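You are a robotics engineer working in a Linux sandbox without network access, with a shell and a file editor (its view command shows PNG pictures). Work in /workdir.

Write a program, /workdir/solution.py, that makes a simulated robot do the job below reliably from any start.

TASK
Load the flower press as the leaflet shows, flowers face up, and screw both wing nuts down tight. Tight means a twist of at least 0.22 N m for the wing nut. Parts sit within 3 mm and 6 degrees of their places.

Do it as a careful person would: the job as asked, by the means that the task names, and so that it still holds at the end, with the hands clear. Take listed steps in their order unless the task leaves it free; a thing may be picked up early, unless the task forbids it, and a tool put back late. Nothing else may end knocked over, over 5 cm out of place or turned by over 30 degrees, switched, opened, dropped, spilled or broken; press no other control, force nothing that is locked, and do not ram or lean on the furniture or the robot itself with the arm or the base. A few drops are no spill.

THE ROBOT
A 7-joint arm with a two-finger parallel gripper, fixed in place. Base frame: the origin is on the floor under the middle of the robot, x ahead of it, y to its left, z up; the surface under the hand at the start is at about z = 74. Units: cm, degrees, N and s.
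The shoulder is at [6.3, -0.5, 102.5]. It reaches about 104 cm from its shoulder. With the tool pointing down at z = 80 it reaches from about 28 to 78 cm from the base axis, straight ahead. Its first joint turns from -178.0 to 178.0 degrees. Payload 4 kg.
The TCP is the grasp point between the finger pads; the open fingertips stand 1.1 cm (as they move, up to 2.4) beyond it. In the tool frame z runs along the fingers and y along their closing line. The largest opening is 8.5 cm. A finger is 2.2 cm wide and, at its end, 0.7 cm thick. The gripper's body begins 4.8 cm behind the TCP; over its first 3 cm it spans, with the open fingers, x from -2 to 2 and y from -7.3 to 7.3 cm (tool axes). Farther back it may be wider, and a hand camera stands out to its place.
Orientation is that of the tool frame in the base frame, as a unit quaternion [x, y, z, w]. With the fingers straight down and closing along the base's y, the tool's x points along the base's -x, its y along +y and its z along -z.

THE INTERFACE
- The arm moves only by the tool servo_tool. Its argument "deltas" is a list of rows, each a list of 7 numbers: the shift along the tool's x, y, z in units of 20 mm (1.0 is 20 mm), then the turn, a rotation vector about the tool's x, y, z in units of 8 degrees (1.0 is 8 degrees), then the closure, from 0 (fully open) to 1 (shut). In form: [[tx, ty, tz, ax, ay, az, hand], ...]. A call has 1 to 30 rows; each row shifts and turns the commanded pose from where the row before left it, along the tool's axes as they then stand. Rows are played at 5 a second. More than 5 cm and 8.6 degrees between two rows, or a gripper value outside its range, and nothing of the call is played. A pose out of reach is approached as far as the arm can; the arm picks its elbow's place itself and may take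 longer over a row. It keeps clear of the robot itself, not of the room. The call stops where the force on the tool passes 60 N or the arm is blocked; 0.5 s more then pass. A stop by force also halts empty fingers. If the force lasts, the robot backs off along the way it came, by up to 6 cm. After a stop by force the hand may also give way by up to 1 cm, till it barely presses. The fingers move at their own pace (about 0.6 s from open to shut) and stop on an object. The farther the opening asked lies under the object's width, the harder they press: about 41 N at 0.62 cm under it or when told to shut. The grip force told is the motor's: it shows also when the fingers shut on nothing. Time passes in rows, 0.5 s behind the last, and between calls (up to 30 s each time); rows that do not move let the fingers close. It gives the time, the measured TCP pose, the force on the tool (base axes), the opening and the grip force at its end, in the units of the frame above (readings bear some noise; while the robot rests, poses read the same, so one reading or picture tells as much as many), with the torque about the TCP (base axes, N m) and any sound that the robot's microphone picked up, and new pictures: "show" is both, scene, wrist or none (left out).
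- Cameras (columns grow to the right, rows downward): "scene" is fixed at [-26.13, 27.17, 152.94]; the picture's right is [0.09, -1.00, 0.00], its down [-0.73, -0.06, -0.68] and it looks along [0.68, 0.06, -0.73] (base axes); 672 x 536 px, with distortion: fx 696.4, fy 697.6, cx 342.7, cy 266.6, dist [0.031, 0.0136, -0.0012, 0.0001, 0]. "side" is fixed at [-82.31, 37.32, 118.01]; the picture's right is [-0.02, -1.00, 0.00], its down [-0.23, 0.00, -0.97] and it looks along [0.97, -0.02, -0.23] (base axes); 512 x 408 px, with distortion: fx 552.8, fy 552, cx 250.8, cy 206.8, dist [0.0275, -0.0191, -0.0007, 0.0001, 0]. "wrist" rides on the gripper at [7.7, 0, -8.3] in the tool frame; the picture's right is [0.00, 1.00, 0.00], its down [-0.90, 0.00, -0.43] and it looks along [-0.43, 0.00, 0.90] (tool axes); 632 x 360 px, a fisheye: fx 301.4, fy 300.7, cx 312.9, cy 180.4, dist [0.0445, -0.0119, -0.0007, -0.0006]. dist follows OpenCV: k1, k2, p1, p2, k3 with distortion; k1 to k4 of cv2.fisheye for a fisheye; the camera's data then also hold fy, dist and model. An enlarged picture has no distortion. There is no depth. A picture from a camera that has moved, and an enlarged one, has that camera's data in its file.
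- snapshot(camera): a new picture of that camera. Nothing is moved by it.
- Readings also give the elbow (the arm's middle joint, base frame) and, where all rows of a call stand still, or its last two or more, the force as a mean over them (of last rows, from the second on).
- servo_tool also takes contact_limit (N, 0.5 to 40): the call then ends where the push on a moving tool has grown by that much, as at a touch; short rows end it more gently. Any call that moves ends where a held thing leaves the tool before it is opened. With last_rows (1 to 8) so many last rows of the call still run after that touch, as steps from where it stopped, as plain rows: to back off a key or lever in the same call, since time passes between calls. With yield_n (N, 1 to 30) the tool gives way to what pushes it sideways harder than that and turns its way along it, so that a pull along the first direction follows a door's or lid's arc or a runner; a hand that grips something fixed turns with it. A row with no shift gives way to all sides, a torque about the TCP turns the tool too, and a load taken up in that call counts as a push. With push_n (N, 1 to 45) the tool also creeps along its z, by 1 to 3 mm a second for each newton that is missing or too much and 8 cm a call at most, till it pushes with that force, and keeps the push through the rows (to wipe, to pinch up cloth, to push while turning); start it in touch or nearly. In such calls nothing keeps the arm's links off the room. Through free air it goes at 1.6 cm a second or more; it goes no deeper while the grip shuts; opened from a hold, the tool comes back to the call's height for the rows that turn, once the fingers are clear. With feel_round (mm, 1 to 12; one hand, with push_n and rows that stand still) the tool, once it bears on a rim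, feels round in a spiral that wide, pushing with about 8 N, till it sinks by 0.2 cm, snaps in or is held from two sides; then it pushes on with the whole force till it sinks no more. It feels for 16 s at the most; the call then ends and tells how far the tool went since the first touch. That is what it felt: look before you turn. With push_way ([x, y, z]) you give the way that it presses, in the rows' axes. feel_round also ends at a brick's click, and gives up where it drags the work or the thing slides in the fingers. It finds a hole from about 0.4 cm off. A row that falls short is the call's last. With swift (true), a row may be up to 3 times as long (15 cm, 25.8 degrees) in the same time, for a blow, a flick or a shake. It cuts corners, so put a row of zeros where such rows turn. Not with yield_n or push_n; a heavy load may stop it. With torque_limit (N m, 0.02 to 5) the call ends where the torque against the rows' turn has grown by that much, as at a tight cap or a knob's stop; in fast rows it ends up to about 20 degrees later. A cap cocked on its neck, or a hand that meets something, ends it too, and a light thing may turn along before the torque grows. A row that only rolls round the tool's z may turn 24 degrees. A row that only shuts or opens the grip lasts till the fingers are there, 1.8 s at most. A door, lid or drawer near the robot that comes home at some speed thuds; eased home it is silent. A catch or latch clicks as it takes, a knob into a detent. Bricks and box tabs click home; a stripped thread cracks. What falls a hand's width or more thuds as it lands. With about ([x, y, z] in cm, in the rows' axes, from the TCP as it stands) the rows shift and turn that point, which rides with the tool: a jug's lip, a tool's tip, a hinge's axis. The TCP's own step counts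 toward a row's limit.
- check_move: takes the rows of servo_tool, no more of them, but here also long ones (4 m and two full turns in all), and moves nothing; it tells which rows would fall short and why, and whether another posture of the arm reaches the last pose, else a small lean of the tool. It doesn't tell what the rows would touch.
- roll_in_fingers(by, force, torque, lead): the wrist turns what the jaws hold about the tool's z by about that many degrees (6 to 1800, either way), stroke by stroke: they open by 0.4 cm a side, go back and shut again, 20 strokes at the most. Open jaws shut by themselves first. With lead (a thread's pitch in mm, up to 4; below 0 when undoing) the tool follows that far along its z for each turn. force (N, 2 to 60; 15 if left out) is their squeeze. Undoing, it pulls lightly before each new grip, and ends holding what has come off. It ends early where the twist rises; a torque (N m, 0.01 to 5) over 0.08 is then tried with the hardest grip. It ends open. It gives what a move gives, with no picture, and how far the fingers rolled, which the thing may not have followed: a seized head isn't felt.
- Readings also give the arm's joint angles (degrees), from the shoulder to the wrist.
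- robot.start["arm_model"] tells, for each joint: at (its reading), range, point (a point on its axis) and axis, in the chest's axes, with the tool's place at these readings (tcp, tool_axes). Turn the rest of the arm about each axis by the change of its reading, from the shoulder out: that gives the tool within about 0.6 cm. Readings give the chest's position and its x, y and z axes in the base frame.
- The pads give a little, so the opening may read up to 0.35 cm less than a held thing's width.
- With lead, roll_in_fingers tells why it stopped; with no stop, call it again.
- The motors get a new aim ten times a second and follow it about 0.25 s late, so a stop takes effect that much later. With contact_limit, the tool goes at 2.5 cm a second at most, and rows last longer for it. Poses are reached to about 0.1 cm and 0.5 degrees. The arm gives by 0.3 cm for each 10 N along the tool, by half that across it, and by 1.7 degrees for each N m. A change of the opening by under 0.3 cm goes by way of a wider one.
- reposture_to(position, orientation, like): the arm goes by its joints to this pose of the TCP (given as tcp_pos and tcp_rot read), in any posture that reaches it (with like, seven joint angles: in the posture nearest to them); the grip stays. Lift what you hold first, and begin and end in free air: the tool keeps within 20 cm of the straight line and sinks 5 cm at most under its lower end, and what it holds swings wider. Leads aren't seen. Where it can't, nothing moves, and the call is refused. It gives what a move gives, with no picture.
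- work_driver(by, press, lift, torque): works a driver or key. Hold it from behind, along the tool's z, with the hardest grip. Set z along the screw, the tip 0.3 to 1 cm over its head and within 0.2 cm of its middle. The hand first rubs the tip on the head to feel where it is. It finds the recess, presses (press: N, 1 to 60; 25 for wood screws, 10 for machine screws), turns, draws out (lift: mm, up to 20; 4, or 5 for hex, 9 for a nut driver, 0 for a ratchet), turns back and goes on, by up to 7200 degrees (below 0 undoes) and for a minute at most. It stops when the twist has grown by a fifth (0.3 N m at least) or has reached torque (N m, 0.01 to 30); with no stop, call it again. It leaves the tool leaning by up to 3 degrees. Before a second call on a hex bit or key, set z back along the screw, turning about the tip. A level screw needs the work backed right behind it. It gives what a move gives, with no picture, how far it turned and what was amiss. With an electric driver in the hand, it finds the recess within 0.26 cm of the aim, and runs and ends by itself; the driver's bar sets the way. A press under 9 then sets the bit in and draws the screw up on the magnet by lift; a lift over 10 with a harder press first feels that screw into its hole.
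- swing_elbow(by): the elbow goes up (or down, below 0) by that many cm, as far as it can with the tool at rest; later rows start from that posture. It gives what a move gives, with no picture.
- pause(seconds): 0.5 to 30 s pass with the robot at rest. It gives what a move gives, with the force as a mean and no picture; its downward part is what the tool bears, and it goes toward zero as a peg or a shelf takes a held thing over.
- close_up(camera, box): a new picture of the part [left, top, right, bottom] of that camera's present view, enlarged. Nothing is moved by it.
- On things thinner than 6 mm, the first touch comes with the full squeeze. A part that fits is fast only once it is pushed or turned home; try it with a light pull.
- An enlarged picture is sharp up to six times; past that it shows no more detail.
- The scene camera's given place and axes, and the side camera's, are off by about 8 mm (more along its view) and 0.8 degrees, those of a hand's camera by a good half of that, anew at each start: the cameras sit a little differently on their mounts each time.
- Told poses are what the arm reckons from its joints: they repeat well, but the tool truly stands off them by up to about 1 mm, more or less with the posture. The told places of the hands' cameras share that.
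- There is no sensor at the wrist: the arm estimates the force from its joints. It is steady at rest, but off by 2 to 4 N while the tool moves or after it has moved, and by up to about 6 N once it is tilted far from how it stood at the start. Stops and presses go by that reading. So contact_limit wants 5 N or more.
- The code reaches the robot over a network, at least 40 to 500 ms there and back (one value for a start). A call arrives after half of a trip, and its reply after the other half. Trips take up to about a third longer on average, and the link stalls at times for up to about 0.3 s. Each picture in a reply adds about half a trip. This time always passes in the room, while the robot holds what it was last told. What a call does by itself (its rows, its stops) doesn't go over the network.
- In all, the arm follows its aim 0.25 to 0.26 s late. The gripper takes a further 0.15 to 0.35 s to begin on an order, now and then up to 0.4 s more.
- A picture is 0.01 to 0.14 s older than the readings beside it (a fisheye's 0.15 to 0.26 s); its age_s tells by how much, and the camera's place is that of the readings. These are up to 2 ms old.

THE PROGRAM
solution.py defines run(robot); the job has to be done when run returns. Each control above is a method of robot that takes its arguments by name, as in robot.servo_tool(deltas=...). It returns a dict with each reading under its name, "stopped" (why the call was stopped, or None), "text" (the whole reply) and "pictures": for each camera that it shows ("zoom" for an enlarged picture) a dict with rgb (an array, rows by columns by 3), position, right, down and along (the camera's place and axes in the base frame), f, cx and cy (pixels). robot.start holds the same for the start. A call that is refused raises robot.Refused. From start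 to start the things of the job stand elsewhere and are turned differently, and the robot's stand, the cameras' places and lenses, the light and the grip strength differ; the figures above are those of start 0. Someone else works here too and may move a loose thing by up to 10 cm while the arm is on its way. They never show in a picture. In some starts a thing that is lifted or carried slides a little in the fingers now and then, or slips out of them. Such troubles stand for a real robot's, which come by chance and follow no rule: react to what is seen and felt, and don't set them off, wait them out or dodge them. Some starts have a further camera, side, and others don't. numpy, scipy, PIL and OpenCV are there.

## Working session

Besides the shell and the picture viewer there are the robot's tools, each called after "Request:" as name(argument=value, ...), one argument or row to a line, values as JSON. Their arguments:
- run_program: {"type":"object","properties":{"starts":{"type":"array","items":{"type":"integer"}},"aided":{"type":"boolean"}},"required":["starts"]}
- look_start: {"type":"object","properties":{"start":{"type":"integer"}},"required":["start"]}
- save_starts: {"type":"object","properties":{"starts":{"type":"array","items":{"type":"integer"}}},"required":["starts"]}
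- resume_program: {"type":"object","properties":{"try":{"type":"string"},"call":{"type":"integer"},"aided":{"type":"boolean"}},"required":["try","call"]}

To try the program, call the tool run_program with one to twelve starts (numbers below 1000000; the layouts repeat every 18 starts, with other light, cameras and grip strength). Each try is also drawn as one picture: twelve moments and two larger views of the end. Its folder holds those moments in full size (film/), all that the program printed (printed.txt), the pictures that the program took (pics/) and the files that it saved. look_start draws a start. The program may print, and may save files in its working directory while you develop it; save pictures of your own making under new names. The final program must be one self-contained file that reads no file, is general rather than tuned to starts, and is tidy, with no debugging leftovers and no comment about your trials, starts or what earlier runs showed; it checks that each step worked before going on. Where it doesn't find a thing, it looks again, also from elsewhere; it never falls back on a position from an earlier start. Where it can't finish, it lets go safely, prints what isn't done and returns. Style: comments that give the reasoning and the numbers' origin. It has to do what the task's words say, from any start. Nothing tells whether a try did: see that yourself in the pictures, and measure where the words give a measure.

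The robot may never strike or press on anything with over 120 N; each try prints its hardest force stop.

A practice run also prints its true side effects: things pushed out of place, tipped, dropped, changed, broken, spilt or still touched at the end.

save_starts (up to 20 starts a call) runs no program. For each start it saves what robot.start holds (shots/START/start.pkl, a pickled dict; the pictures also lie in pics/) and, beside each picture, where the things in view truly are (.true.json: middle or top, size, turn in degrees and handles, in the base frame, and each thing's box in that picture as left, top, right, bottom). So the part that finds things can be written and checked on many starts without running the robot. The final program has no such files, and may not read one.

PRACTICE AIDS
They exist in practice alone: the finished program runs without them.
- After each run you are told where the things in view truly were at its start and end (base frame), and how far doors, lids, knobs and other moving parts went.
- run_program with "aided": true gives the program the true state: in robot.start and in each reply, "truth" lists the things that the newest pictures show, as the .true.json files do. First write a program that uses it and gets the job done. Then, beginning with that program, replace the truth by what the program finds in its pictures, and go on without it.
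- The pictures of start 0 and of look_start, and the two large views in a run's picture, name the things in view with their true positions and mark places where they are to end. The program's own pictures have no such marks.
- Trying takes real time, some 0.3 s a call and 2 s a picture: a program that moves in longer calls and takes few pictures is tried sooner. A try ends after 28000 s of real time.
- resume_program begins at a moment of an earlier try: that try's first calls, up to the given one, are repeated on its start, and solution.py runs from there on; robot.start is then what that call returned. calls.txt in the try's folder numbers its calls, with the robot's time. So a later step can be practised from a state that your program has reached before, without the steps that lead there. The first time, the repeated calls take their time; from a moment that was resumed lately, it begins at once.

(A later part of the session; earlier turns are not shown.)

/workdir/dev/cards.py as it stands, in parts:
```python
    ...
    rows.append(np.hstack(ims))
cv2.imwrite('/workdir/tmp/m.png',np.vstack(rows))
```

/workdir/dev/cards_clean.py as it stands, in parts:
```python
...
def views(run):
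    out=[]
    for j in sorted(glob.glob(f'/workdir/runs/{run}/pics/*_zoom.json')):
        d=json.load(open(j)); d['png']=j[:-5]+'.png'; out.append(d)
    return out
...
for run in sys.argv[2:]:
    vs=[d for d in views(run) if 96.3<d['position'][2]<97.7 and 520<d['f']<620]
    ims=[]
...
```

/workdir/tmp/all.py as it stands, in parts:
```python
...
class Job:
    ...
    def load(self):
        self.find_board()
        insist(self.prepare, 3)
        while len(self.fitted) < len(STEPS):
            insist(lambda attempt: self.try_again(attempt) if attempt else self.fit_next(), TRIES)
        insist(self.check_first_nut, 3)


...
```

View /workdir/tmp/m63.png

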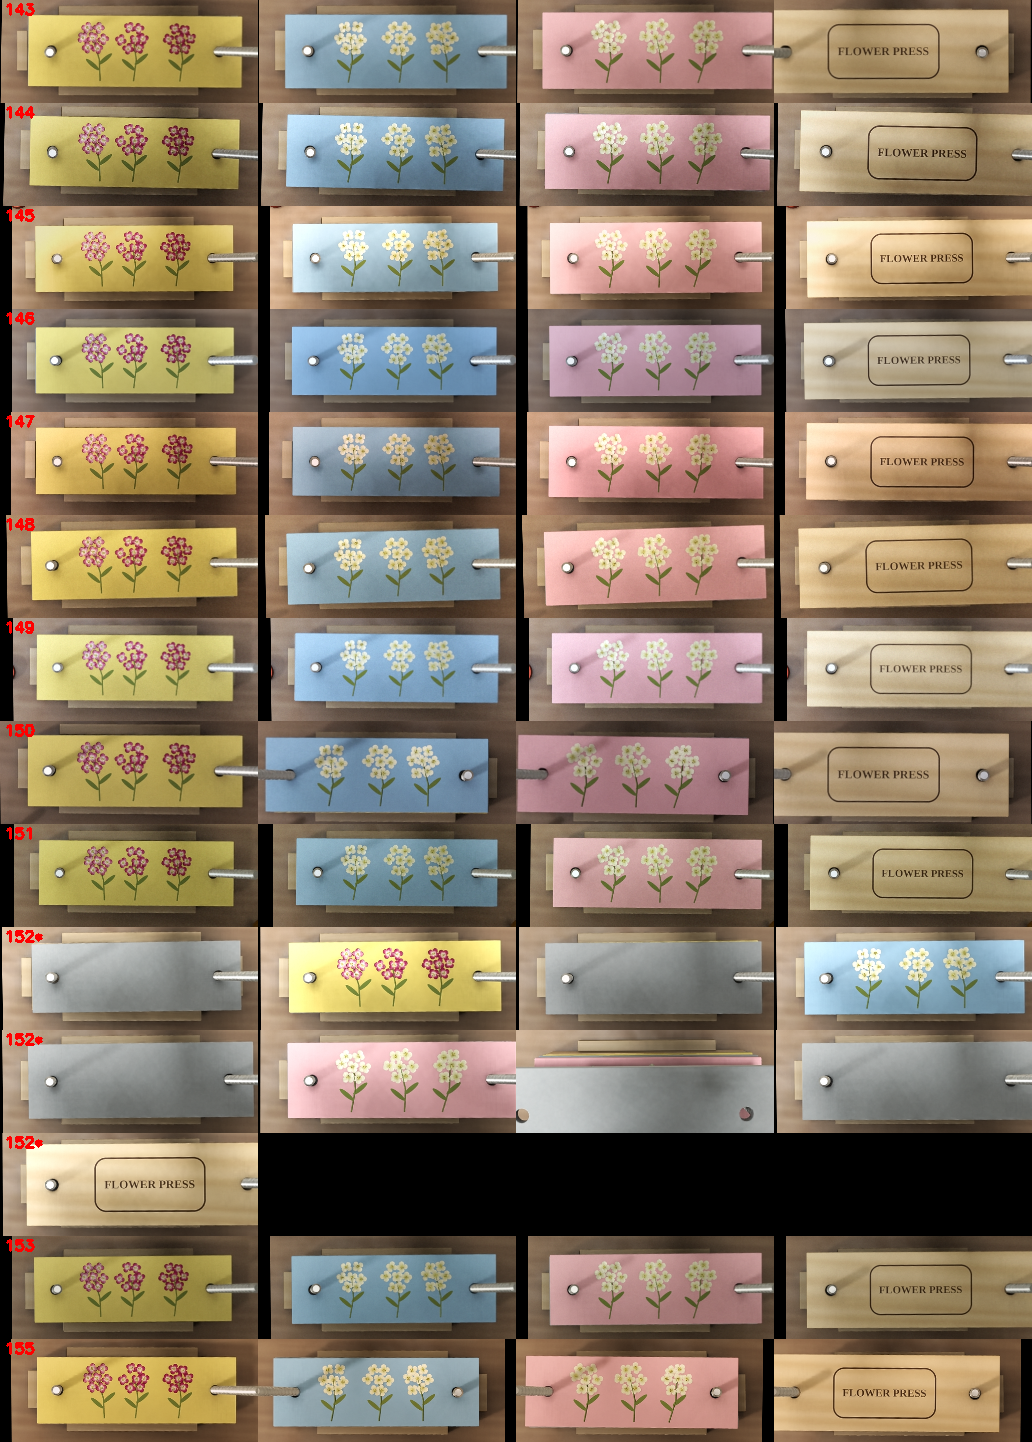

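View /workdir/tmp/m61.png

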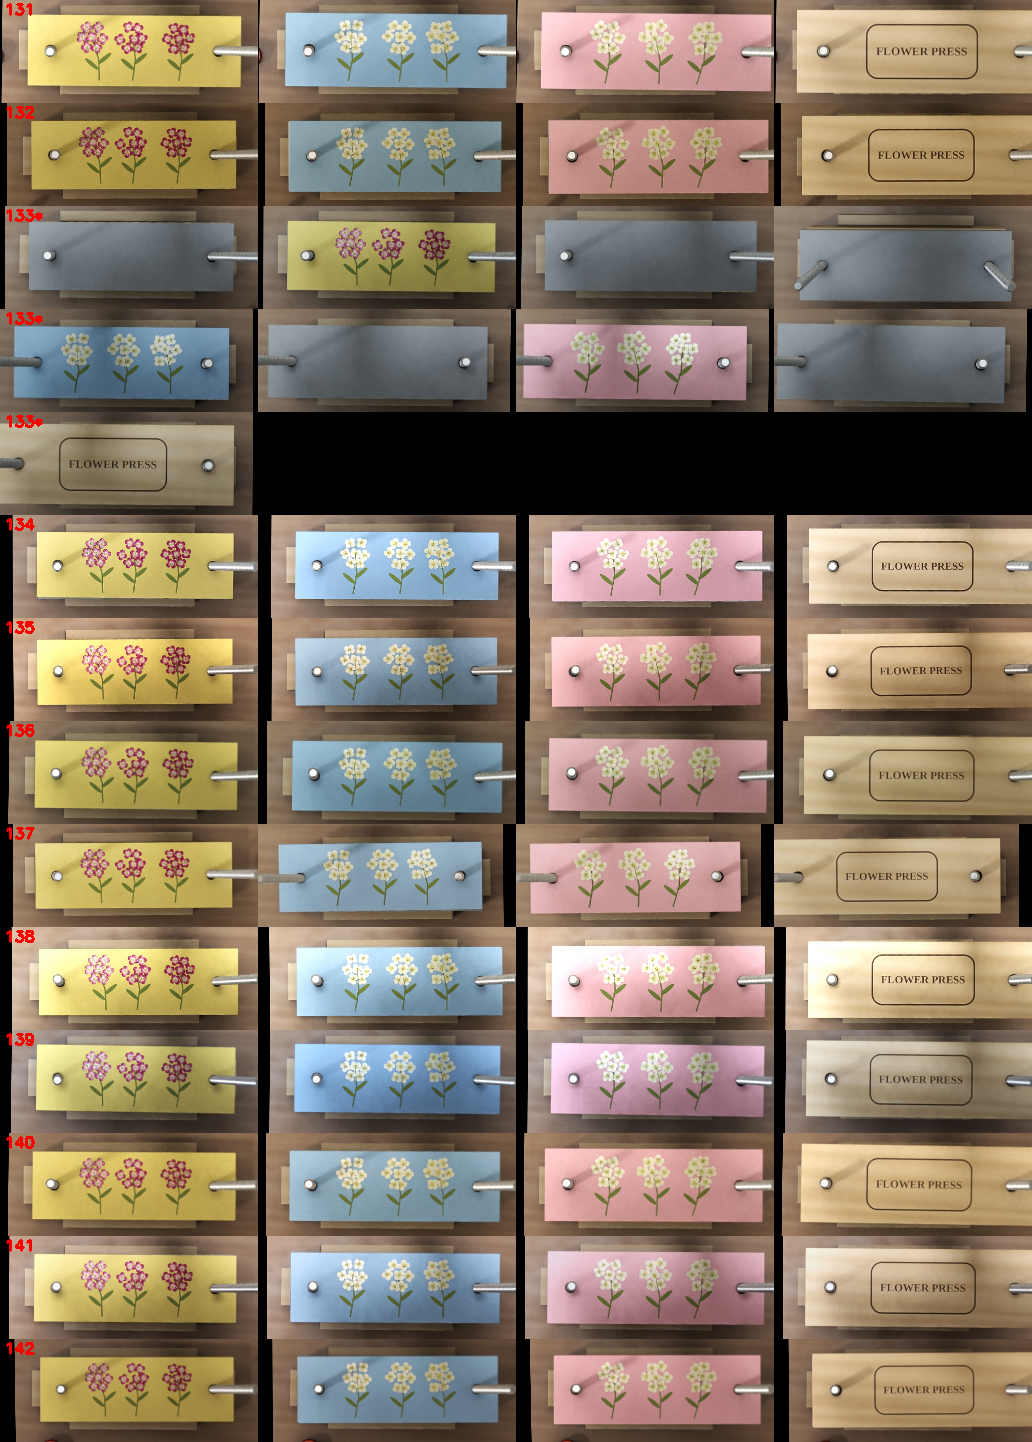

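```bash
cd /workdir; cat > dev/bufs.py <<'E'
import sys,glob,json,numpy as np,cv2
rows=[]
for run in sys.argv[1:]:
    vs=[]
    for j in sorted(glob.glob(f'/workdir/runs/{run}/pics/*_zoom.json')):
        d=json.load(open(j)); d['png']=j[:-5]+'.png'; d['n']=j[-13:-10]; vs.append(d)
    k=[i for i,d in enumerate(vs) if i>30 and d['f']<300][0]
    last=k
    while vs[last]['f']<300: last+=1
    ims=[]
    for d in [vs[k-2]]+vs[last:last+5]:
        im=cv2.resize(cv2.imread(d['png']),(200,200)); p,a=np.array(d['position']),np.array(d['along'])
        h,w=cv2.imread(d['png']).shape[:2]
        ray=np.array(d['right'])*(w/2-d['cx'])/d['f']+np.array(d['down'])*(h/2-d['cy'])/d['f']+a
        c=p+ray*(75.6-p[2])/ray[2]
        cv2.putText(im,f"{run[9:]} {d['n']} {c[0]:.1f},{c[1]:.1f}",(2,14),0,.45,(0,255,255),1); ims.append(im)
    rows.append(np.hstack(ims))
cv2.imwrite('/workdir/tmp/m.png',np.vstack(rows))
E
python dev/bufs.py 063_start146 063_start148 063_start155
```

```text
(no output)
```

View /workdir/tmp/m.png

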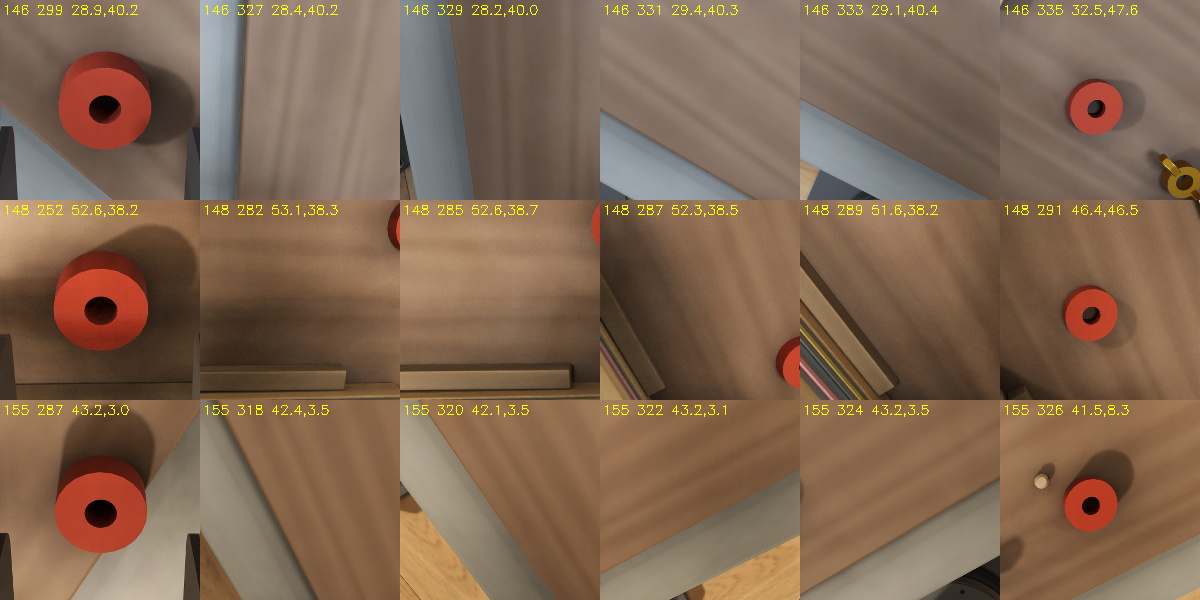

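```bash
cd /workdir; md5sum solution.py runs/063_start155/solution.py runs/061_start131/solution.py; python -m py_compile solution.py && echo compiles; grep -H -v "^The press is loaded" runs/061_*/printed.txt runs/063_*/printed.txt; grep -l "^The press is loaded" runs/061_*/printed.txt runs/063_*/printed.txt | wc -l; grep -n "^STOP_TWIST\|STOP_TWIST =" solution.py
```

```text
6a62a87ae9ff7b603b3aad8c599d0a37  solution.py
6a62a87ae9ff7b603b3aad8c599d0a37  runs/063_start155/solution.py
6a62a87ae9ff7b603b3aad8c599d0a37  runs/061_start131/solution.py
compiles
runs/061_start133/printed.txt:Trying again: the blue card has slipped from the fingers.
runs/061_start136/printed.txt:Trying again: the wing nut has slipped from the fingers.
runs/061_start136/printed.txt:Trying again: the arm stopped short (stopped in row 1: the held thing left the tool; the commanded pose is now the measured one).
runs/061_start136/printed.txt:Trying again: the wing nut has slipped from the fingers.
runs/061_start136/printed.txt:Trying again: the arm stopped short (stopped in row 16: the held thing left the tool; the commanded pose is now the measured one).
runs/061_start136/printed.txt:Trying again: the wing nut lay badly and was pushed, so it has to be found anew.
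runs/061_start138/printed.txt:Trying again: the wing nut is no longer where it was.
runs/061_start142/printed.txt:Trying again: the wing nut is no longer where it was.
runs/063_start146/printed.txt:Trying again: the fingers did not close on the buffer.
runs/063_start148/printed.txt:Trying again: the fingers did not close on the buffer.
runs/063_start152/printed.txt:Trying again: the felt pad has slipped from the fingers.
runs/063_start153/printed.txt:Trying again: the buffer is no longer where it was.
runs/063_start155/printed.txt:Trying again: the fingers did not close on the buffer.
24
1284:STOP_TWIST = 0.4
```

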